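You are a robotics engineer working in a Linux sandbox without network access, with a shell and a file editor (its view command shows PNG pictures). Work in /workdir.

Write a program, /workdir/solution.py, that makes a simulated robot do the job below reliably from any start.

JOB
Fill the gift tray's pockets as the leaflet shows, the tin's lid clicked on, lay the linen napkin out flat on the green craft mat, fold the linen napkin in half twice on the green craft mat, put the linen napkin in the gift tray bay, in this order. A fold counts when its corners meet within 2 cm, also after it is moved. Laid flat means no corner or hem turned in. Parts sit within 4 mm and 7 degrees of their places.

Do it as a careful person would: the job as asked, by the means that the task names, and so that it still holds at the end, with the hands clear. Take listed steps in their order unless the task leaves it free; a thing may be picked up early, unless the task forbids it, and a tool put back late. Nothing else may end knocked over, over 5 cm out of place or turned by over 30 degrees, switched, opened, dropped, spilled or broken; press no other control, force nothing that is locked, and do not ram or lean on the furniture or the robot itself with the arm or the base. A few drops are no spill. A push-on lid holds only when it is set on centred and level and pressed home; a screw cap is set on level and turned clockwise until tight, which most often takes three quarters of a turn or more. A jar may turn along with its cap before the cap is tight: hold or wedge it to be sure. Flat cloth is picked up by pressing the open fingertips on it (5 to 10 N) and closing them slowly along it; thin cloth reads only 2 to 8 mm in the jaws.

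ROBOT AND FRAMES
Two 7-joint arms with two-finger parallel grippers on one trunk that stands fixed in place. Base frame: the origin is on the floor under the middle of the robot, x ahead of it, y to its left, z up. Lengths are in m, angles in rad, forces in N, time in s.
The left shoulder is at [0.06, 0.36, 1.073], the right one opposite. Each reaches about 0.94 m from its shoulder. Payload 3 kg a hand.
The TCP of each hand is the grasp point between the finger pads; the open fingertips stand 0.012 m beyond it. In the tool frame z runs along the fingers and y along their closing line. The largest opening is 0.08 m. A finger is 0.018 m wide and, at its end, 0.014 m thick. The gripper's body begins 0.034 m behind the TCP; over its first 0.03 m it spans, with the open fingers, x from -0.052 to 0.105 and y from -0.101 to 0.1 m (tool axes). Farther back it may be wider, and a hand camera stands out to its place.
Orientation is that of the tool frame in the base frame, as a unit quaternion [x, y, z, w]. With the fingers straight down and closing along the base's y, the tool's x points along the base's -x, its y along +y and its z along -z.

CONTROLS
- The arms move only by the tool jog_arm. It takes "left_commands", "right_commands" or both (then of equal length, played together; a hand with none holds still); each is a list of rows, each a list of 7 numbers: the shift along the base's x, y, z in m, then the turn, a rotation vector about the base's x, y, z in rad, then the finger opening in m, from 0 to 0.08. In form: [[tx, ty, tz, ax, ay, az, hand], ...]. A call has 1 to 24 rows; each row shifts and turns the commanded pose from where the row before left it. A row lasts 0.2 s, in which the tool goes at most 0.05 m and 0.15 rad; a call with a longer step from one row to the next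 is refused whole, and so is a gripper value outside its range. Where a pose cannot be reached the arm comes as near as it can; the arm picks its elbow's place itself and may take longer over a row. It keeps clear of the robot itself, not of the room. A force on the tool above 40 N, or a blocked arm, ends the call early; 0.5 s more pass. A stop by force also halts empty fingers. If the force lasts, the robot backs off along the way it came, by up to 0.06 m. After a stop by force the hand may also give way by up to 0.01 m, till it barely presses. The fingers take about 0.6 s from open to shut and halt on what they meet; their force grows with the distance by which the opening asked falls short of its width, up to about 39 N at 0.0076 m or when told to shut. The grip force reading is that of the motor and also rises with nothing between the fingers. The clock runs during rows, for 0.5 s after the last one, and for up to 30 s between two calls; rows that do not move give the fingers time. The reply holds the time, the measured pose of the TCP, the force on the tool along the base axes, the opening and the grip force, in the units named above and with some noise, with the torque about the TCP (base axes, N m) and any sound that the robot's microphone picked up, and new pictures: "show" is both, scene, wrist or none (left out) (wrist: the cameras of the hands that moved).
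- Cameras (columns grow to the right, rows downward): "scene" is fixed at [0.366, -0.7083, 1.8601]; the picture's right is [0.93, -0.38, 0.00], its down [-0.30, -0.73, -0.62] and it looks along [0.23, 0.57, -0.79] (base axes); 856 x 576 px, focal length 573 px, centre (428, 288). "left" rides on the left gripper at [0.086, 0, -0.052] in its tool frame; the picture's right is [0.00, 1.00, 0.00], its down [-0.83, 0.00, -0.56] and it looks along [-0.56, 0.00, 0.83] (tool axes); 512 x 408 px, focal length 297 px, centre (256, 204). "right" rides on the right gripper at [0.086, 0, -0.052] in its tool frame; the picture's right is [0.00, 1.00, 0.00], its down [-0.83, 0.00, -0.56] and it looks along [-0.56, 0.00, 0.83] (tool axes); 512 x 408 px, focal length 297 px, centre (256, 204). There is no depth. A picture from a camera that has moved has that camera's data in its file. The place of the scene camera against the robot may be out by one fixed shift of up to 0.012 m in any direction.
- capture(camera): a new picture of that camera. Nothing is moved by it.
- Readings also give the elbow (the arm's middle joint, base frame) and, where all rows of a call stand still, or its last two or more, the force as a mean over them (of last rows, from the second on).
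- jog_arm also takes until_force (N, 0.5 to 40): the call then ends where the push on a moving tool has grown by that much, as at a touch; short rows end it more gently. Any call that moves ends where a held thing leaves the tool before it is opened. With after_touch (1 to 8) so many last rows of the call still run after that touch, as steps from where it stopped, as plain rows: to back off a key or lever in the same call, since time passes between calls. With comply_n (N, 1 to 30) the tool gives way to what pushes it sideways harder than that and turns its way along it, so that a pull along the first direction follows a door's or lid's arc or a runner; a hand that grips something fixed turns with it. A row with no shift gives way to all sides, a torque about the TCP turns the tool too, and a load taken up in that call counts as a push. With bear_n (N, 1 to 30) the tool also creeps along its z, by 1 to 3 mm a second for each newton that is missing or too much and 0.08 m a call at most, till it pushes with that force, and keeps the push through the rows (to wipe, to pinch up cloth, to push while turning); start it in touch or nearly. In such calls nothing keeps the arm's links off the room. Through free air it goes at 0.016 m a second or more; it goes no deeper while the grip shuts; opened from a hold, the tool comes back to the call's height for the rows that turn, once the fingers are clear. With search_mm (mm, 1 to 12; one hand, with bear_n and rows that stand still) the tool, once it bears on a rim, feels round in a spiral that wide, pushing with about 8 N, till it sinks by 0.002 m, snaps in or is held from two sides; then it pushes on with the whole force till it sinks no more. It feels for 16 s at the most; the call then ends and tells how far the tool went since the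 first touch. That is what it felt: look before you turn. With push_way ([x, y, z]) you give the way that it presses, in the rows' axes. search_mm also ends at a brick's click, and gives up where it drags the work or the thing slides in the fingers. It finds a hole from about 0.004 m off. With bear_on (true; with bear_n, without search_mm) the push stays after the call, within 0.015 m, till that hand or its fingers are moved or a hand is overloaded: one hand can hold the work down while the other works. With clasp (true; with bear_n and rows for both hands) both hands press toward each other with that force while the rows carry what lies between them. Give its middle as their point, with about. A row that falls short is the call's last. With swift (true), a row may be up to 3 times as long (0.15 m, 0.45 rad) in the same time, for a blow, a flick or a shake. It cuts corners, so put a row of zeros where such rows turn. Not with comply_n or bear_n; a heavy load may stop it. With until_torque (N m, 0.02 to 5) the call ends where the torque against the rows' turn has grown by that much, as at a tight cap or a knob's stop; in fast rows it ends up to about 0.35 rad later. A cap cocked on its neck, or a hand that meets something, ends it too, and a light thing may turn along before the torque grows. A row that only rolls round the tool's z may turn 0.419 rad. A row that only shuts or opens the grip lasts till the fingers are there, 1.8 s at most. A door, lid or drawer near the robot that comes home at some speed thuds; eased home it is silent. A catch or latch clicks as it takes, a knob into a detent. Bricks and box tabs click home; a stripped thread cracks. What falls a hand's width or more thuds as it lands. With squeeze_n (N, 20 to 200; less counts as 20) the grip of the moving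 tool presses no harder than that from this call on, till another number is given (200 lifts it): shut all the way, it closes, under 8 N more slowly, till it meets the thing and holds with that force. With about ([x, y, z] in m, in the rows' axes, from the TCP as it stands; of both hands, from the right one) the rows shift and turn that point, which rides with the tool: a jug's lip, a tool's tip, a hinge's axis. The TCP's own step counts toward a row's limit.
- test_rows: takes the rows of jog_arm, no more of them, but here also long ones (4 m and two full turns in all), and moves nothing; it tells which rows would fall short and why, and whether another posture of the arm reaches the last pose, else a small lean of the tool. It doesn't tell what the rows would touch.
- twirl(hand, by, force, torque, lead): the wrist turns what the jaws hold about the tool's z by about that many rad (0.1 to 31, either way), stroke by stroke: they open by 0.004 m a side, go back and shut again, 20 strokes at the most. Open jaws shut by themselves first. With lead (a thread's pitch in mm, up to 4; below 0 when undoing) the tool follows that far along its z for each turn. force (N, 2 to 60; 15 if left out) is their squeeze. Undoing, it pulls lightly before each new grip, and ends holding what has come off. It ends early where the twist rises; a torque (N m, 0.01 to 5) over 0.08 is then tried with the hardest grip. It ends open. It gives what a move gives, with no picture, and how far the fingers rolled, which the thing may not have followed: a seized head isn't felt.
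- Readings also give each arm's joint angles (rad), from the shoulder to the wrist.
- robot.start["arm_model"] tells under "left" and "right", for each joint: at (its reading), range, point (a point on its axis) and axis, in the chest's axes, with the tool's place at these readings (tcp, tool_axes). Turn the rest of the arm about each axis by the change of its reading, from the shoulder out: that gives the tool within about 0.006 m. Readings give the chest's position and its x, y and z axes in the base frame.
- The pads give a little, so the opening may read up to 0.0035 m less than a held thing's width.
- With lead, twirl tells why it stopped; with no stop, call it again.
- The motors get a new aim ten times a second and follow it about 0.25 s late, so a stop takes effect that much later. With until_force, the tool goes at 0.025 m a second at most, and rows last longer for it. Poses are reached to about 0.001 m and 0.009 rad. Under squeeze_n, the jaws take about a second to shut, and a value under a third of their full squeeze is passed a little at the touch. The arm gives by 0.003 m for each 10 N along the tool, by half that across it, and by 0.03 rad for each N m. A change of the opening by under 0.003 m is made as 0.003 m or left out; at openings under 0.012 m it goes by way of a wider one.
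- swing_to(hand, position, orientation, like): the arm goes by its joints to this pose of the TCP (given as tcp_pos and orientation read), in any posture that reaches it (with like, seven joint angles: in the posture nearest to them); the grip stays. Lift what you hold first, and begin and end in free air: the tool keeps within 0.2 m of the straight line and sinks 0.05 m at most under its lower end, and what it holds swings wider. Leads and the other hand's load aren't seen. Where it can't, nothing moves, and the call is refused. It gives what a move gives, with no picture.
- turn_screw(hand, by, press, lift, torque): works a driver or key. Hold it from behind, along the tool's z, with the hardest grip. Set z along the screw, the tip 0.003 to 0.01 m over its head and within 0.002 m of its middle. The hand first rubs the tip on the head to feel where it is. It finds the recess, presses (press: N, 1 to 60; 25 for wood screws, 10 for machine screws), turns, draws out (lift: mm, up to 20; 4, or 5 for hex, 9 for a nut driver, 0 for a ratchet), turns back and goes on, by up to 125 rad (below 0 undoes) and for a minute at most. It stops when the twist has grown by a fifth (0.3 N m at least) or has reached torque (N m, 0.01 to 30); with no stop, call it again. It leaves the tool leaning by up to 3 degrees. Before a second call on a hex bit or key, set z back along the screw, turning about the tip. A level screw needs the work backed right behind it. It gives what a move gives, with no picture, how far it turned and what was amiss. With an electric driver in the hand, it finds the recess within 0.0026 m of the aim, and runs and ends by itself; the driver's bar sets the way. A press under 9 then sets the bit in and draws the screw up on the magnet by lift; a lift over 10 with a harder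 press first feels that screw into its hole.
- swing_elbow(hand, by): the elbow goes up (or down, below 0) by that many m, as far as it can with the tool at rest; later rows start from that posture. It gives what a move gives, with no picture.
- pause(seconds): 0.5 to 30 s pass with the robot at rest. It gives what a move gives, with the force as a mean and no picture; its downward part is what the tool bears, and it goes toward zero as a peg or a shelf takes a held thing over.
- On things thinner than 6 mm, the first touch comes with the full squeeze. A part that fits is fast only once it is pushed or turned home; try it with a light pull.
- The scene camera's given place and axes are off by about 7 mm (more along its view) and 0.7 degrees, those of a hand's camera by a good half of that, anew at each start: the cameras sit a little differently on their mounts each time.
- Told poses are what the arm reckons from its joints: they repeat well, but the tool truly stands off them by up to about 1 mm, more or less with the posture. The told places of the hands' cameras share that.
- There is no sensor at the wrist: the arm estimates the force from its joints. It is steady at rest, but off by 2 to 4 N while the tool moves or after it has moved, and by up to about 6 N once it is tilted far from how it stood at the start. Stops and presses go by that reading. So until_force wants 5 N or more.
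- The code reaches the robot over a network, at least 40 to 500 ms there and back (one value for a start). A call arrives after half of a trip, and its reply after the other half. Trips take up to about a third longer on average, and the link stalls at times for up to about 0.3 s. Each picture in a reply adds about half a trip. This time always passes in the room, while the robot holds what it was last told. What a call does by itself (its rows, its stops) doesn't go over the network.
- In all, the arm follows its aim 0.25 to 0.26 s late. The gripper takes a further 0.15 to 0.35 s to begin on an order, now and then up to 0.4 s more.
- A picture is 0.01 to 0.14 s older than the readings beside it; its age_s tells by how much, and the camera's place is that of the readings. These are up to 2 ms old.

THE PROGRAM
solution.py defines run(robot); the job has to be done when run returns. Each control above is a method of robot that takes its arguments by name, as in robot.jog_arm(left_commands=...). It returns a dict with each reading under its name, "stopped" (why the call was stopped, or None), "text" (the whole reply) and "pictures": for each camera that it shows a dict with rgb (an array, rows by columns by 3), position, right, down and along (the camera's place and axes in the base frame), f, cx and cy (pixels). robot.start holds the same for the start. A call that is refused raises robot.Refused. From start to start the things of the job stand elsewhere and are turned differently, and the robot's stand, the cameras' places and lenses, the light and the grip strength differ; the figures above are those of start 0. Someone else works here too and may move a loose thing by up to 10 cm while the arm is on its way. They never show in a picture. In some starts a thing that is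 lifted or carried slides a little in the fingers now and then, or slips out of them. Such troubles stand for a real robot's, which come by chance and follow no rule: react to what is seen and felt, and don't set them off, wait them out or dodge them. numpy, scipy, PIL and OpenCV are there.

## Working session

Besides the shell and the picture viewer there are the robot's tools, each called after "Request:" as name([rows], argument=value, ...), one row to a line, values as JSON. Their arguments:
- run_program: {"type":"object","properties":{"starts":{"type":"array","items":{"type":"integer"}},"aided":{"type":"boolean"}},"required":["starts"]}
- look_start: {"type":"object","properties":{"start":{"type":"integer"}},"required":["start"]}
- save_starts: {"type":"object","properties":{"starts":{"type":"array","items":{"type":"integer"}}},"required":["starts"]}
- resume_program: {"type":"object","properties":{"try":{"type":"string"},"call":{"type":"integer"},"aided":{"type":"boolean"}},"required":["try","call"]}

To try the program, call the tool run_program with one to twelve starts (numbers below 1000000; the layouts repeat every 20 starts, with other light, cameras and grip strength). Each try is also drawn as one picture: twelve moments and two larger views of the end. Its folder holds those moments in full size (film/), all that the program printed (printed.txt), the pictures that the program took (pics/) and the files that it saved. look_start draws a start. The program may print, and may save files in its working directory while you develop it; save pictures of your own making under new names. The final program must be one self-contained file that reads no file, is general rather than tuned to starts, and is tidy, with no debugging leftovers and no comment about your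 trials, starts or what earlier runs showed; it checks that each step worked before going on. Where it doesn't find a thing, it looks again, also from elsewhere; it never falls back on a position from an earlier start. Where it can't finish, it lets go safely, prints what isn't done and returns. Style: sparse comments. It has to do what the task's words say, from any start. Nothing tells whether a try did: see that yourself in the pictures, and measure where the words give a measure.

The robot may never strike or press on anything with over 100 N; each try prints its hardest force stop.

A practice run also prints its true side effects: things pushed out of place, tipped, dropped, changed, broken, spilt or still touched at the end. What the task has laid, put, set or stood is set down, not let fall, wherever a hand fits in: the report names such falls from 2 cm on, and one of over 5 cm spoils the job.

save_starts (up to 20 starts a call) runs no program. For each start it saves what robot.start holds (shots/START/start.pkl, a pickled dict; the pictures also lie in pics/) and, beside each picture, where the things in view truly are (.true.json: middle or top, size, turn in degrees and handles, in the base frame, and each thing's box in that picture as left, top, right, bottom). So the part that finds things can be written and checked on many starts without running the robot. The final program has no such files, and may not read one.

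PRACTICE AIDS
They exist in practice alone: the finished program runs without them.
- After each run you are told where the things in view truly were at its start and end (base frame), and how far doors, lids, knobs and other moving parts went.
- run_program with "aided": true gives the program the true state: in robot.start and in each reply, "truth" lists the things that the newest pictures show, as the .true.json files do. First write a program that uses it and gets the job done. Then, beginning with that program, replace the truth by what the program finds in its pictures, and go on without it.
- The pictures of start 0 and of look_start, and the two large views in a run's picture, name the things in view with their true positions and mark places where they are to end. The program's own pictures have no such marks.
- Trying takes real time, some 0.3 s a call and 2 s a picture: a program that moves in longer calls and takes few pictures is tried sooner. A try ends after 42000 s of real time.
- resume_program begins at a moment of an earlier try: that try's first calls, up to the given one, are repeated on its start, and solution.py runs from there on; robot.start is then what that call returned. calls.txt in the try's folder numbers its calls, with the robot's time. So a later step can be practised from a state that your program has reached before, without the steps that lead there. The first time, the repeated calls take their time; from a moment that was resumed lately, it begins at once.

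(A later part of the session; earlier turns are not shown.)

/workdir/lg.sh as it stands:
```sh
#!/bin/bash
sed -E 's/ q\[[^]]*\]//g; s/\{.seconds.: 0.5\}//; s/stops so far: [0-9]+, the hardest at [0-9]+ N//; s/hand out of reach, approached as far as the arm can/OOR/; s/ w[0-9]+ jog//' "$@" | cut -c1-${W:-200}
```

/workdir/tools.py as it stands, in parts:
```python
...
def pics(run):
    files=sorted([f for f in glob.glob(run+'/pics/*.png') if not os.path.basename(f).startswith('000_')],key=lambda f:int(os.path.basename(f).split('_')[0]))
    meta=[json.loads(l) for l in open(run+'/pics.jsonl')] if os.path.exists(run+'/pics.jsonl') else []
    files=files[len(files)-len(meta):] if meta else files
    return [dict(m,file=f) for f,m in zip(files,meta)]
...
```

View /workdir/v/a.png

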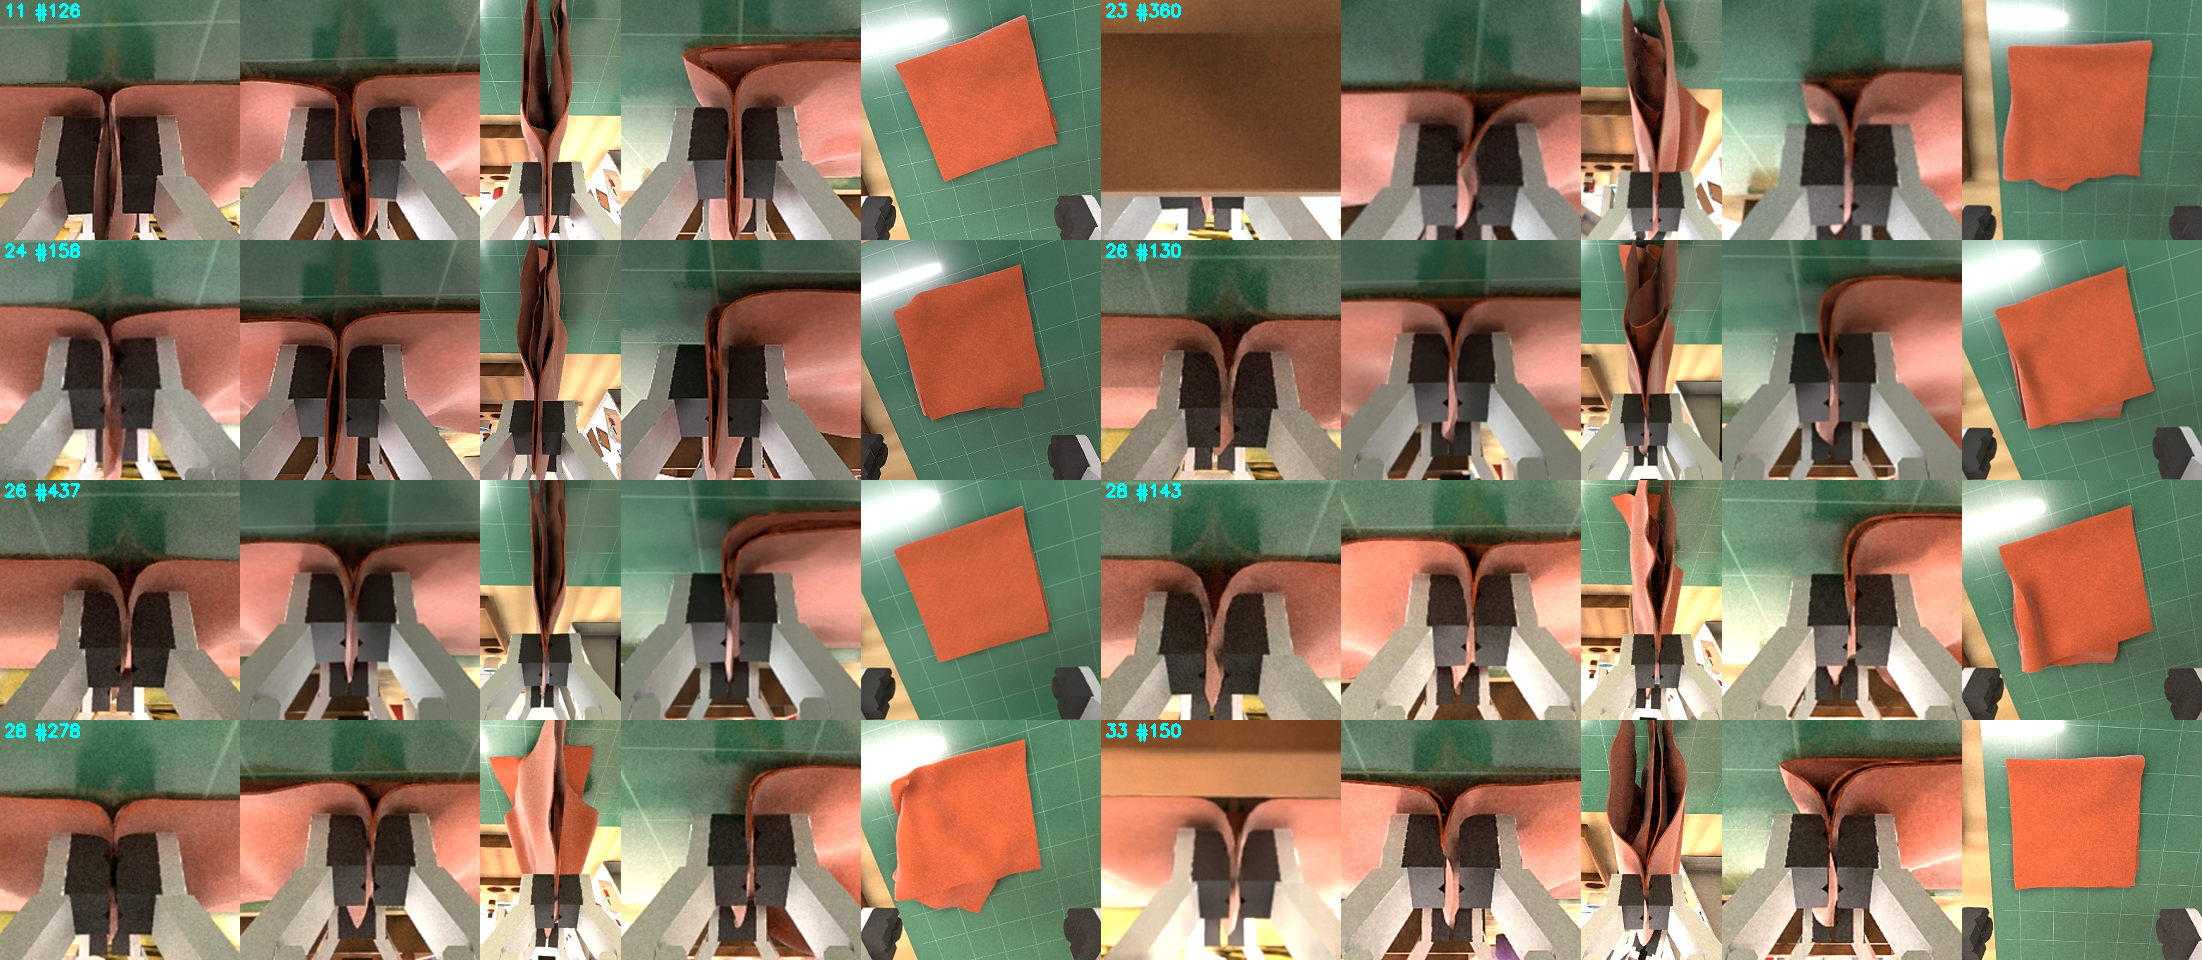

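```bash
cd /workdir; for d in runs/037*; do echo "$(echo $d | cut -c15-) $(head -c 400 $d/printed.txt | tr '\n' ' ')"; done; python3 an19.py '037*' | cut -c1-220
```

```text
0 r18/22 l16/15 .??.?r23/21 l18/16 ..???r18/22 l18/18 .?..?..B18/28 u-183 =0.80 =0.81 =0.80 =0.80 END o the napkin could not be laid flat 
1 r16/6 l0/16 l16/19 ?..B16/15 u-197 =0.98 =1.00 @116 o1 [6, 8] h13 o1b [6, 7] h13 80/5/6: 37 35 33 33 w32; 80/5/3: 36 35 31 30 w40; 80/5/13: 35 34 32 32 w32; pre [10  8] o2 [23, 27] h23 o2b [26, 28] h26 o3 [12, 17] h23 
10 r23/25 l23/34 .B15/13 u85 =0.54 r19/24 l19/10 ??....B15/11 u85 =0.97 =0.99 @184 o1 [13, 18] h19 o1b [12, 18] h19 80/5/3: 38 39 32 30 w61; 80/5/13: 36 32 34 31 w34; 80/2/6: 38 33 33 30 w42; pre [ -8 -12] o2 [43, 48] h22 o2b [43, 48] h22 o3 [51, 58] h34 
11 r19/21 l19/14 ...B19/15 u85 =0.55 r15/17 l19/20 ...???r25/10 l19/15 .?.B19/19 u85 =0.98 =0.97 @251 o1 [3, 7] h14 o1b [4, 7] h13 60/8/6: 39 27 31 25 w31; 80/2/6: 36 34 32 33 w34; 80/5/3: 41 34 37 30 w56; pre [11  9] o2 [25, 37] h22 o2b [25, 38] h23 o3 [24, 34] h24 
13 r16/25 l16/3 ?.???r16/21 l16/21 ..B23/23 u-155 =0.47 r16/22 l20/18 ..B20/17 u-155 =0.76 END o the napkin could not be laid flat 
14 r18/22 l18/17 ......B25/23 u-178 =0.98 =0.99 @128 o1 [8, 37] h21 o1b [8, 35] h21 80/8/6: 60 40 53 31 w32; 80/5/13: 28 35 28 16 w53; 80/2/6: 14 30 13 19 w35; pre [7 9] o2 [20, 24] h26 o2b [21, 24] h25 o3 [24, 25] h47 
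3 r19/23 l22/51 ....?r22/24 l19/19 .B19/17 u85 =0.97 =1.00 =1.00 =1.00 r19/22 l19/16 ....B19/12 u85 =0.34 END o the napkin could not be laid flat 
4 r16/25 l16/18 ?..?.B16/18 u85 =0.50 r23/36 l16/19 ..B16/16 u-197 =0.98 =0.98 @187 o1 [4, 5] h15 o1b [3, 6] h15 80/5/3: 37 37 37 36 w44; 80/5/6: 39 36 38 35 w44; 80/8/6: 39 37 38 36 w44; pre [2 2] o2 [10, 11] h15 o2b [9, 11] h16 o3 [7, 8] h17 
5 r19/24 l16/16 ..B23/14 u85 !lay stopped in row 1 (left hand): the force on the too; r19/27 l16/5 .?...r19/21 l16/18 .?.???r22/22 l16/16 .B19/17 u-178 =0.93 =0.98 @299 o1 [8, 47] h30 o1b [8, 42] h32 80/5/13: 40 35 32 31 w62; 80/2/6: 38 30 31 26 w32; 80/5/3: 39 30 36 28 w41; pre [8 5] o2 [29, 30] h18 o2b [29, 29] h17 o3 [26, 27] h35 
6 r21/9 l18/14 ??.B18/23 u-188 =0.82 =0.99 @104 o1 [20, 42] h17 o1b [20, 41] h17 80/5/13: 51 27 52 22 w47; 80/8/6: 16 31 12 24 w30; 60/8/6: 21 20 19 20 w124; pre [18 19] o2 [75, 91] h33 o2b [82, 98] h33 o3 [78, 110] h38 
8 r16/25 l20/15 ?..B20/25 u-190 =0.87 =0.98 =0.99 @112 o1 [34, 47] h17 o1b [34, 45] h18 60/8/6: 34 26 27 25 w20; 80/5/6: 41 30 36 21 w31; 80/8/6: 41 33 35 28 w35; pre [32 22] o2 [60, 72] h33 o2b [60, 72] h25 END T the left hand holds no cloth 
9 r18/23 l18/35 .?..B17/17 u-188 =0.91 =0.99 =0.99 =0.99 r20/20 l18/15 .B5/25 .B22/24 u-188 =0.86 =0.98 =0.99 =0.99 END o the napkin could not be laid flat 
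1 176 w 0.0044 0.0036 pinch [[133, 17, -13], [-127, 17, -15], [-141, 11, -15], [128, 16, -15]] hang [[14, 23, -146], [-22, 17, -143], [-11, 6, -165], [-1, 17, -149]]
10 245 w 0.0053 0.0049 pinch [[126, 14, -16], [142, -4, -16], [-128, 28, -16], [-134, 25, -15]] hang [[3, 19, -147], [13, -15, -168], [-14, 13, -149], [-16, 15, -148]]
11 312 w 0.0053 0.0031 pinch [[-122, 33, -14], [134, 6, -8], [129, 8, -15], [-138, 23, -15]] hang [[-9, 21, -147], [15, 17, -145], [5, 16, -145], [3, 4, -167]]
14 188 w 0.004 0.005 pinch [[133, 14, -15], [126, -2, -15], [-136, 14, -15], [-126, 21, -13]] hang [[9, 16, -147], [11, 2, -139], [-9, 1, -164], [-11, 13, -149]]
4 247 w 0.0032 0.0044 pinch [[129, 1, -15], [131, 2, -15], [-123, 35, -8], [-125, 34, -14]] hang [[-8, 16, -148], [1, 16, -150], [-20, 17, -145], [-15, 11, -149]]
5 360 w 0.0041 0.0038 pinch [[-141, -6, -15], [-128, 17, -15], [132, 20, -15], [128, 19, -15]] hang [[-8, -7, -165], [-16, 15, -148], [12, 25, -147], [-5, 17, -148]]
6 164 w 0.003 0.0117 pinch [[143, -4, -15], [125, 18, -15], [-141, 18, -15], [-121, 22, -12]] hang [[30, -11, -161], [2, -41, -168], [-63, -85, -168], [-20, -8, -149]]
8 171 w 0.0035 0.0027 pinch [[146, -4, -15], [-106, 30, -15], [-143, 13, -15], [129, 13, -15]] hang [[15, -1, -161], [-20, 26, -121], [-8, 10, -161], [-9, 18, -149]]
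```

View /workdir/v/a.png

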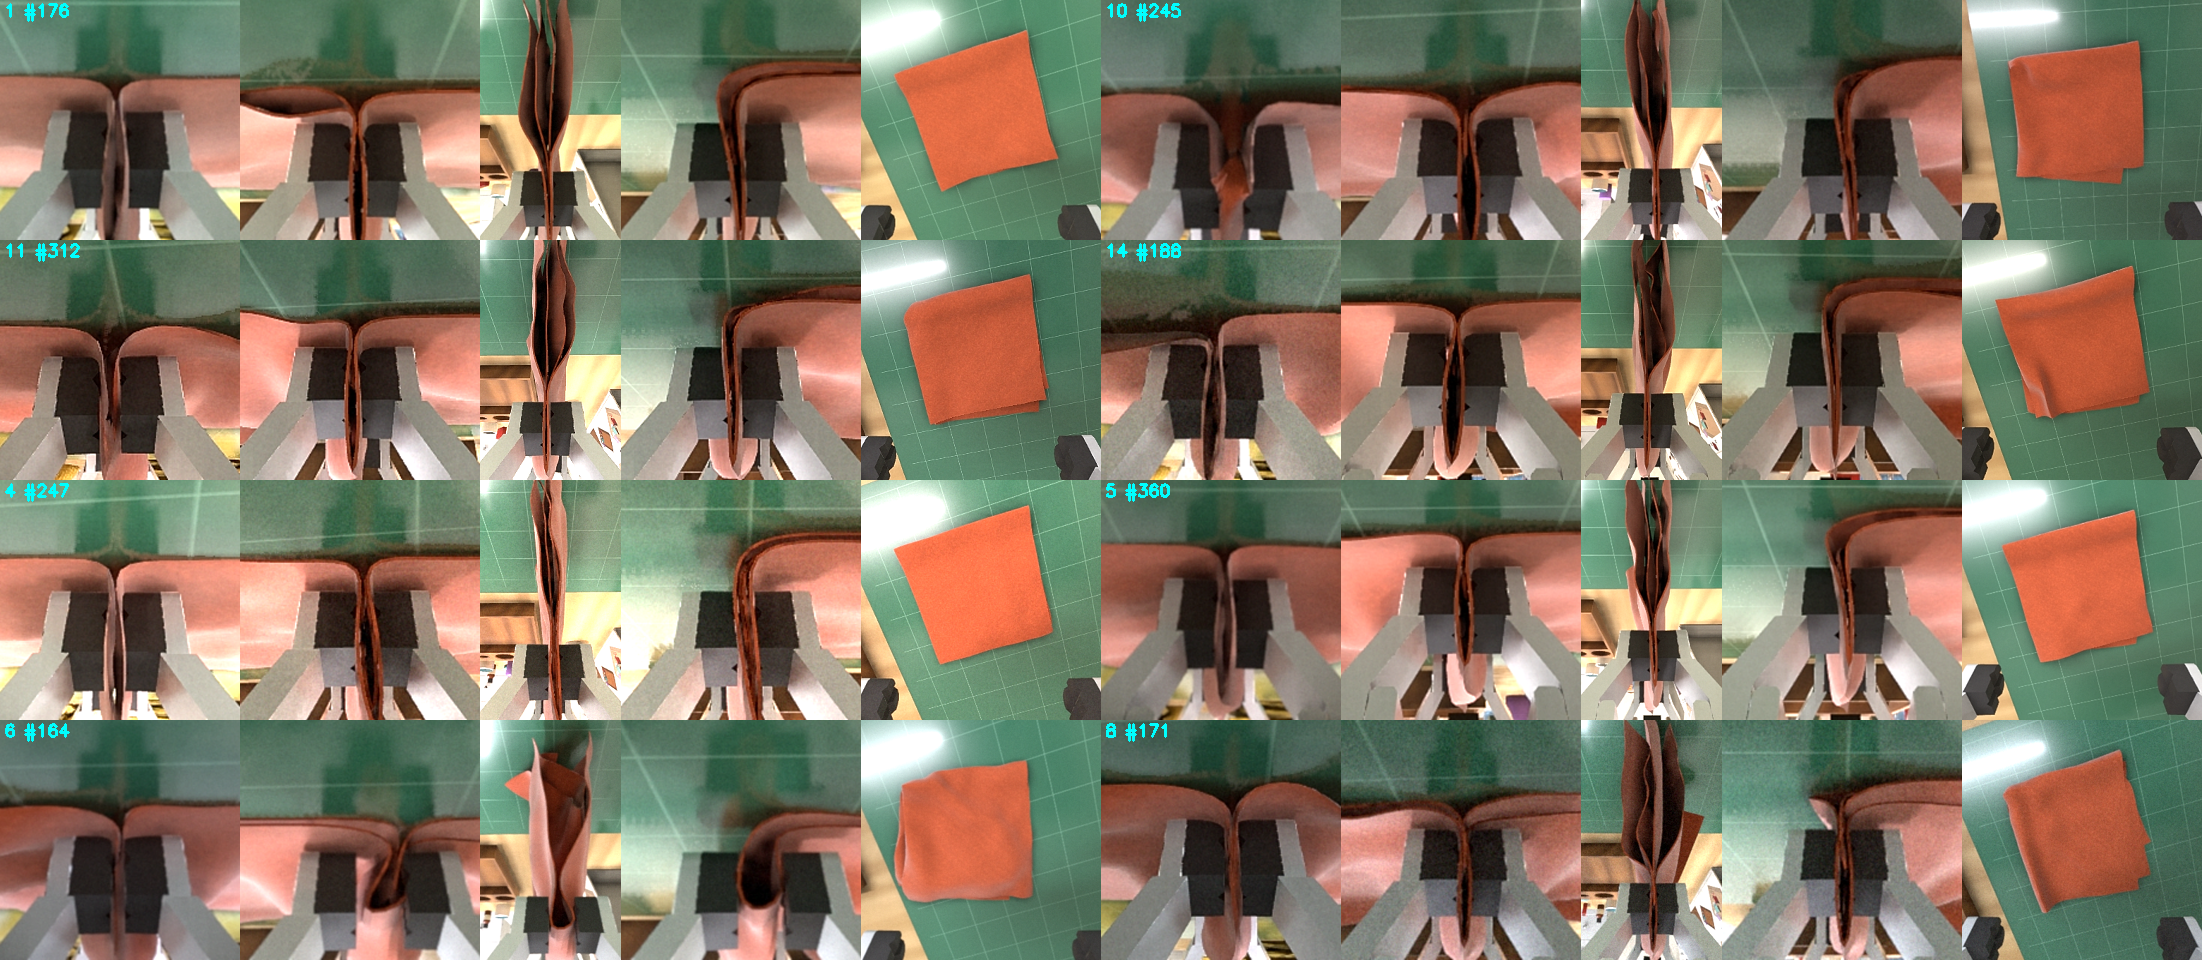

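```bash
cd /workdir; for k in 24 28; do d=runs/039_start$k; grep -E "^calibrated|^mat " $d/log.txt | cut -c1-260; grep -nE "^1[35][0-9]" $d/calls.txt | sed -n '1,3p' | cut -c1-150; done; sed -n '/^## o1b/,/^## o2/p' runs/039_start24/log.txt | ./lg.sh | head -30; grep -E "^ *15[23]" runs/039_start24/calls.txt | cut -c1-200; python3 - <<'E'
import json
for k in (24,28):
    P=[json.loads(l) for l in open(f'/workdir/runs/039_start{k}/pics.jsonl')]
    print([ (p['cam'],[round(x,5) for x in p['mount']]) for p in P if p['tag']=='F2'][:2])
E
```

```text
calibrated right [ 0.514  -0.1804  0.768   0.      0.      0.0009  0.0022  0.0022 -0.0003  0.0015  0.002   0.007 ] 0.982
calibrated left [ 0.514  -0.1804  0.768   0.      0.      0.0009  0.0043 -0.0032 -0.0003 -0.0101  0.0007 -0.0005] 0.8615384615384616
mat [0.6375 0.3   ] 0.0 [0.2625 0.288 ] origin [0.387 0.024]
130:130 258.2 s jog_arm
131:131 261.4 s jog_arm
132:132 261.7 s capture
calibrated right [ 0.5651 -0.1308  0.768   0.      0.     -0.0016  0.0016  0.0015  0.0086  0.0038 -0.0008 -0.0008] 0.9705583756345177
calibrated left [ 0.5651 -0.1308  0.768   0.      0.     -0.0016 -0.0029  0.0025  0.0009 -0.0042  0.0021 -0.0063] 0.9471624266144814
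mat [0.6855 0.3495] 0.0 [0.2625 0.2865] origin [0.435 0.075]
130:130 269.2 s jog_arm
131:131 272.7 s jog_arm
132:132 275.7 s jog_arm
## o1b
152 t307.3  L [0.5621, 0.157, 1.0432] F[-1.5, -0.8, -1.4] g0.0801 0.0N
153 pic left [[0.73, 0.237, 0.743], [0.726, 0.236, 0.743], [0.393, 0.244, 0.743], [0.395, 0.249, 0.747]] 0.51 0.754
SHAPE o1b [168, 337, 169, 335] skew 1 dent 2.6 blunt [1, 1, 2, 3] area 0.504 at [0, 58] open 0.51 true [7, 337, 0, 335] -2 z [1, 1, 1, 5] top 12
GAPS o1b 6 True [[169, -5, -1], [165, -6, -1], [-168, 3, -1], [-166, 8, 3]] 12
## F2
154 t310.8  L [0.56, 0.2641, 0.8138] F[-1.1, -0.9, 1.7] g0.0801 0.1N
155 t314.2  R [0.5541, 0.0556, 0.8134] F[-1.0, 0.6, -0.3] g0.0801 0.0N
156 t315.8  L [0.5604, 0.2251, 0.7717] F[-1.6, -0.7, 0.2] g0.0801 0.0N R [0.5548, 0.0953, 0.772] F[1.0, 0.2, -0.1] g0.0801 0.2N
157 t320.3 {'squeeze_n': 200} L [0.5612, 0.2244, 0.7581] F[-0.9, -2.3, 6.7] g0.0039 4.1N R [0.5558, 0.0949, 0.7574] F[0.5, 0.9, 7.5] g0.0042 2.9N
158 pic right [[0.693, 0.241, 0.743], [0.692, 0.238, 0.743], [0.428, 0.241, 0.743], [0.434, 0.247, 0.747]] 0.4 0.777
159 pic left [[0.693, 0.241, 0.743], [0.692, 0.238, 0.743], [0.428, 0.241, 0.743], [0.434, 0.247, 0.747]] 0.4 0.777
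160 t323.2  L [0.5605, 0.2242, 0.7833] F[-1.3, 0.2, -3.3] g0.0034 3.0N R [0.556, 0.0949, 0.7818] F[0.6, 1.3, -0.5] g0.0031 25.3N
161 t326.2  L [0.6645, 0.2235, 0.9114] F[-2.3, 0.1, -1.8] g0.0034 3.3N R [0.6642, 0.0943, 0.9113] F[0.8, 0.0, 0.5] g0.0031 24.8N
162 pic left [[0.669, 0.245, 0.764], [0.665, 0.241, 0.762], [0.652, 0.209, 0.743], [0.65, 0.238, 0.765]] 0.06 0.929
163 t329.7  L [0.4863, 0.2242, 0.7646] F[-0.7, -0.5, 2.8] g0.0042 4.8N R [0.4868, 0.0949, 0.7649] F[-0.2, 1.3, 2.1] g0.0031 25.0N
164 pic left [[0.621, 0.245, 0.749], [0.62, 0.242, 0.747], [0.615, 0.211, 0.742], [0.608, 0.238, 0.743]] 0.22 0.783
165 t331.8  L [0.475, 0.2237, 0.7666] F[-1.7, -0.7, -2.2] g0.0302 0.1N R [0.4748, 0.0951, 0.7664] F[0.1, 0.7, -0.3] g0.0302 0.0N
166 t333.8  L [0.4339, 0.2245, 0.8659] F[-1.8, 0.1, -0.3] g0.0302 0.0N R [0.4351, 0.0941, 0.8661] F[0.6, 0.2, -0.3] g0.0302 0.1N
167 t337.4  R [0.4002, -0.4992, 1.0208] F[-0.4, 0.0, -0.2] g0.0302 0.0N
## o2
152 307.3 s jog_arm
153 307.6 s capture
[('right', [0.00218, 0.00216, -0.00031, 0.00153, 0.00204, 0.00697]), ('left', [0.00432, -0.0032, -0.00031, -0.01012, 0.00074, -0.00045])]
[('right', [0.00157, 0.00149, 0.00862, 0.00381, -0.00082, -0.00082]), ('left', [-0.00285, 0.00254, 0.00093, -0.00418, 0.00215, -0.00632])]
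```

```bash
cd /workdir; ls; wc -l src/*.py; cat b.sh
```

```text
__pycache__
an1.py
an10.py
an11.py
an12.py
an13.py
an14.py
an15.py
an16.py
an17.py
an18.py
an19.py
an2.py
an3.py
an4.py
an5.py
an6.py
an7.py
an8.py
an9.py
b.sh
kin.py
lg.sh
mock.py
mockdir
mont.py
pics
runs
shots
solution.py
src
start0
t_col.py
t_col2.py
t_cone.py
t_dbg.py
t_dim.py
t_dim2.py
t_flap.py
t_geo.py
t_kin.py
t_m.py
t_out.py
t_p.py
t_see.py
t_tip.py
tools.py
v
   626 src/cloth.py
   291 src/cloth_old.py
   383 src/cloth_v2.py
   436 src/cloth_v3.py
   471 src/cloth_v4.py
   478 src/cloth_v5.py
   515 src/cloth_v6.py
   532 src/cloth_v7.py
   615 src/cloth_v8.py
   283 src/core.py
    49 src/dbg.py
   112 src/see_air.py
   123 src/see_cloth.py
   147 src/see_cloth_v4.py
   116 src/see_cloth_v7.py
   198 src/see_tray.py
   321 src/tray.py
    46 src/x0.py
    23 src/x1.py
    64 src/x10.py
    25 src/x11.py
    23 src/x12.py
    51 src/x13.py
    13 src/x14.py
    21 src/x15.py
    16 src/x16.py
    70 src/x17.py
    30 src/x18.py
    12 src/x19.py
    49 src/x2.py
     4 src/x20.py
    77 src/x21.py
     6 src/x22.py
     6 src/x23.py
    30 src/x24.py
     4 src/x25.py
     4 src/x26.py
   105 src/x3.py
    34 src/x4.py
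    25 src/x5.py
     7 src/x6.py
    57 src/x7.py
    44 src/x8.py
    37 src/x9.py
    52 src/xc.py
    61 src/xlib.py
    92 src/xlib2.py
    66 src/xlib3.py
    60 src/xlib4.py
  6910 total
#!/bin/bash
cd /workdir/src; cat core.py see_cloth.py see_air.py see_tray.py tray.py cloth.py dbg.py xlib4.py $1.py > ../solution.py; python3 -m py_compile ../solution.py
```

```bash
cd /workdir; cat src/core.py
```

```text
"""Packs the gift tray, then lays out, folds and stows the napkin."""
import itertools

import cv2
import numpy as np
from scipy import ndimage
from scipy.optimize import least_squares
from scipy.spatial.transform import Rotation as Rot

HANDS = ("left", "right")
BENCH = 0.74
TIPS = 0.012
OPEN = 0.08
SQUARE = np.pi / 2
DOWN = Rot.from_quat([0, 1, 0, 0])
UP = np.array([0.0, 0.0, 1.0])
CAMERA_AT = np.array([0.086, 0.0, -0.052])
SHOULDER = {"left": np.array([0.06, 0.36, 1.073]), "right": np.array([0.06, -0.36, 1.073])}
norm = np.linalg.norm


class Trouble(Exception):
    """A step did not work."""


# ---------------------------------------------------------------- geometry

def unit(v):
    v = np.asarray(v, float)
    return v / max(norm(v), 1e-12)


def heading(angle):
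    return np.array([np.cos(angle), np.sin(angle)])


def bearing(v):
    return float(np.arctan2(v[1], v[0]))


def across(v):
    return np.array([-v[1], v[0]])


def wrap(angle, period=2 * np.pi):
    return (angle + period / 2) % period - period / 2


def at(xy, z):
    return np.array([xy[0], xy[1], z], float)


def upright(yaw=0.0, lean=0.0):
    """Fingers down, the camera behind the heading yaw, fingertips swung ahead by lean."""
    return Rot.from_euler("z", yaw) * Rot.from_euler("y", -lean) * DOWN


def radial(hand, xy):
    return bearing(np.asarray(xy)[:2] - SHOULDER[hand][:2])


def stretch(hand, pos, rot):
    """Distance from the shoulder to the wrist."""
    z = rot.apply(UP)
    v = np.asarray(pos) - 0.207 * z - SHOULDER[hand]
    axial = v @ z
    return float(np.hypot(axial, norm(v - axial * z) - 0.088))


def wrist_room(hand, xy, yaw):
    """Angle left to the nearer stop of the last joint; yaw is not wrapped."""
    turn = (yaw - radial(hand, xy)) * (1 if hand == "left" else -1)
    return min(2.07 - turn, turn + 3.64)


def reaching(hand, pos, wanted):
    """The orientation nearest to the wanted one that the arm reaches comfortably."""
    side = at(across(heading(radial(hand, pos))), 0.0)
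    tried = []
    for lean in sorted(np.radians(np.arange(-30, 76, 2)), key=abs):
        tried.append(Rot.from_rotvec(-lean * side) * wanted)
        if 0.27 <= stretch(hand, pos, tried[-1]) <= 0.69:
            return tried[-1]
    return min(tried, key=lambda rot: abs(stretch(hand, pos, rot) - 0.5))


def in_reach(hand, pos):
    return stretch(hand, pos, reaching(hand, pos, DOWN)) <= 0.692


def easy_yaw(hand, xy, yaw, period=np.pi, turn=0.0):
    """The equivalent yaw that suits the wrist best, also after a further turn."""
    return min((yaw + k * period for k in range(-4, 5)), key=lambda y: abs(y + turn / 2 - radial(hand, xy))
               + 30 * max(0.0, 0.3 - min(wrist_room(hand, xy, y), wrist_room(hand, xy, y + turn))))


class View:
    """A picture with the pose of its camera."""

    def __init__(self, picture, mount=None, opening=OPEN):
        self.rgb = np.asarray(picture["rgb"])
        self.light = np.log(cv2.GaussianBlur(self.rgb.astype(np.float32), (0, 0), 0.7) + 4)
        self.told = np.array(picture["position"], float), Rot.from_matrix(
            np.array([picture["right"], picture["down"], picture["along"]], float).T).as_matrix()
        self.f, self.centre = picture["f"], np.array([picture["cx"], picture["cy"]]) - 0.5
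        self.size = self.rgb.shape[1::-1]
        self.opening, self.clear = opening, self.unhidden(opening)
        self.correct(np.zeros(6) if mount is None else mount)

    def unhidden(self, opening):
        """One where neither the hand's own fingers nor the picture's border are near."""
        mask = np.zeros(self.size[::-1], np.uint8)
        mask[3:-3, 3:-3] = 1
        axes = np.array([[0, 1, 0], [-0.829, 0, -0.559], [-0.559, 0, 0.829]])
        for side in (-1, 1):
            box = np.array([[x, side * (opening / 2 + y), z] for x in (-0.013, 0.013) for y, z in
                            ((-0.002, 0.014), (0.018, 0.014), (-0.002, -0.034), (0.036, -0.034))])
            q = (box - CAMERA_AT) @ axes.T
            cv2.fillConvexPoly(mask, cv2.convexHull(np.int32(q[:, :2] / q[:, 2:] * self.f + self.centre)), 0)
        return np.float32(mask)

    def correct(self, mount):
        pos, axes = self.told
        self.pos = pos + axes @ mount[:3]
        self.axes = axes @ Rot.from_rotvec(mount[3:]).as_matrix()

    def project(self, points):
        q = (np.asarray(points, float) - self.pos) @ self.axes
        return q[..., :2] / np.maximum(q[..., 2:], 1e-4) * self.f + self.centre

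    def ray(self, pixels):
        q = (np.asarray(pixels, float) - self.centre) / self.f
        return np.concatenate([q, np.ones_like(q[..., :1])], -1) @ self.axes.T

    def on_plane(self, pixels, z):
        d = self.ray(pixels)
        return self.pos + d * (z - self.pos[2]) / np.minimum(d[..., 2:], -1e-6)

    def sample(self, image, pixels):
        p = np.asarray(pixels, np.float32)
        grid = p.reshape(-1, p.shape[-2], 2)
        out = cv2.remap(image, grid[..., 0], grid[..., 1], cv2.INTER_LINEAR, borderValue=0)
        return out.reshape(p.shape[:-1] + image.shape[2:])


class Chart:
    """A level raster over the bench: columns run along x, rows along y."""

    def __init__(self, middle, half, step):
        self.step = step
        self.origin = np.asarray(middle, float)[:2] - half
        n = np.round(2 * np.broadcast_to(half, 2) / step).astype(int) + 1
        self.xy = self.origin + step * np.stack(np.meshgrid(np.arange(n[0]), np.arange(n[1])), -1)

    def draw(self, view, image, z):
        points = np.concatenate([self.xy, np.full(self.xy.shape[:2] + (1,), z)], -1)
        return view.sample(image, view.project(points))

    def world(self, cells):
        return self.origin + self.step * np.asarray(cells, float)

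    def cell(self, xy):
        return (np.asarray(xy, float) - self.origin) / self.step


# ---------------------------------------------------------------- the robot

class Rig:
    """Both arms, moved through absolute poses."""

    def __init__(self, robot):
        self.robot = robot
        self.state = dict(robot.start)
        self.grip = {h: OPEN for h in HANDS}
        self.mount = {h: np.zeros(6) for h in HANDS}
        self.heard = ""
        dbg_init(self)  #DBG
        self.aim = {h: (self.pos(h), self.rot(h)) for h in HANDS}

    def call(self, control, **arguments):
        reply = getattr(self.robot, control)(**arguments)
        self.state.update(reply)
        self.heard += "".join(line for line in reply["text"].lower().splitlines() if "sound" in line or "heard" in line)
        dbg_call(self, control, arguments, reply)  #DBG
        return reply

    def pos(self, hand):
        return np.array(self.state[hand + "_tcp_pos"], float)

    def rot(self, hand):
        return Rot.from_quat(self.state[hand + "_orientation"])

    def force(self, hand):
        return np.array(self.state[hand + "_contact_force"], float)

    def width(self, hand):
        return float(self.state[hand + "_grip_width"])

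    def joints(self, hand):
        return np.array(self.state[hand + "_joint angles"], float)

    def yaw(self, hand):
        """The hand's yaw, unwrapped the way its last joint stands."""
        y = self.rot(hand).apply([0, 1, 0])
        rough = radial(hand, self.pos(hand)) + self.joints(hand)[6] * (1 if hand == "left" else -1)
        return rough + wrap(bearing(y) - np.pi / 2 - rough)

    def look(self, hand):
        return View(self.call("capture", camera=hand)["pictures"][hand], self.mount[hand], self.width(hand))

    def play(self, rows, **options):
        """Sends rows in as many calls as needed; returns why they stopped, or None."""
        for first in range(0, len(next(iter(rows.values()))), 24):
            batch = {h: np.array(r[first:first + 24], float) for h, r in rows.items()}
            stopped = self.call("jog_arm", **{h + "_commands": r.tolist() for h, r in batch.items()}, **options)["stopped"]
            for h, r in batch.items():
                pos, rot = self.aim[h]
                for row in r:
                    pos, rot = pos + row[:3], Rot.from_rotvec(row[3:6]) * rot
                self.aim[h] = pos, rot
                if not stopped and (norm(pos - self.pos(h)) > 0.014 or (rot * self.rot(h).inv()).magnitude() > 0.12):
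                    stopped = "fell short"
                    log("FELL SHORT", h, pos)  #DBG
            if stopped:
                self.aim.update({h: (self.pos(h), self.rot(h)) for h in rows})
                return stopped
        return None

    def settle(self, *hands):
        """At rest in free air, the measured pose is the commanded one."""
        self.aim.update({h: (self.pos(h), self.rot(h)) for h in hands})

    def travel(self, *stations, pace=0.048, **options):
        """Each station maps hands to (position, orientation, opening); None keeps a value."""
        hands = [h for h in HANDS if any(h in s for s in stations)]
        now = dict(self.aim)
        rows = {h: [] for h in hands}
        for station in stations:
            steps = {}
            for h in hands:
                pos, rot, grip = (*station.get(h, ()), None, None, None)[:3]
                pos = now[h][0] if pos is None else np.asarray(pos, float)
                rot = now[h][1] if rot is None else rot
                if grip is not None:
                    self.grip[h] = float(np.clip(grip, 0.0, OPEN))
                steps[h] = np.r_[pos - now[h][0], (rot * now[h][1].inv()).as_rotvec()]
                now[h] = pos, rot
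            need = max(max(norm(s[:3]) / station.get("pace", pace), norm(s[3:]) / 0.145) for s in steps.values())
            n = max(int(np.ceil(need)), station.get("rows", 1))
            for h in hands:
                rows[h] += [np.r_[steps[h] / n, self.grip[h]]] * n
        return self.play(rows, **options)

    def route(self, hand, pos, yaw, lean=None, grip=None):
        """Stations of a straight move in which the wrist turns the way its joint allows."""
        start, pos, yaw0 = self.pos(hand), np.asarray(pos, float), self.yaw(hand)
        goal = reaching(hand, pos, upright(yaw)) if lean is None else upright(yaw, lean)
        tilt0 = (upright(yaw0).inv() * self.rot(hand)).as_rotvec()
        tilt1 = (upright(yaw).inv() * goal).as_rotvec()
        n = int(np.ceil(abs(yaw - yaw0) / 1.4)) or 1
        return [{hand: (start + t * (pos - start),
                        upright(yaw0 + t * (yaw - yaw0)) * Rot.from_rotvec(tilt0 + t * (tilt1 - tilt0)), grip)}
                for t in np.arange(1, n + 1) / n]

    def untwist(self, hand):
        """High above the bench, brings the arm back to its plain posture if it has left it."""
        q = self.joints(hand)
        if self.pos(hand)[2] > 1.0 and max(abs(q[2]), abs(q[4]) / 1.5) > 0.7:
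            try:
                self.call("swing_to", hand=hand, position=self.aim[hand][0].tolist(), orientation=self.aim[hand][1].as_quat().tolist(),
                          like=[radial(hand, self.pos(hand)) * (-1 if hand == "left" else 1), 0.0, 0.0, q[3], 0.0, q[5], q[6]])
            except self.robot.Refused as e:
                log("REFUSED", e)  #DBG
                return
            self.settle(hand)

    def go(self, hand, pos=None, rot=None, grip=None, **options):
        return self.travel({hand: (pos, rot, grip)}, **options)


def viewpoint(camera, yaw, lean):
    """Where the TCP is when the hand's camera is at this place."""
    return np.asarray(camera, float) - upright(yaw, lean).apply(CAMERA_AT)
```

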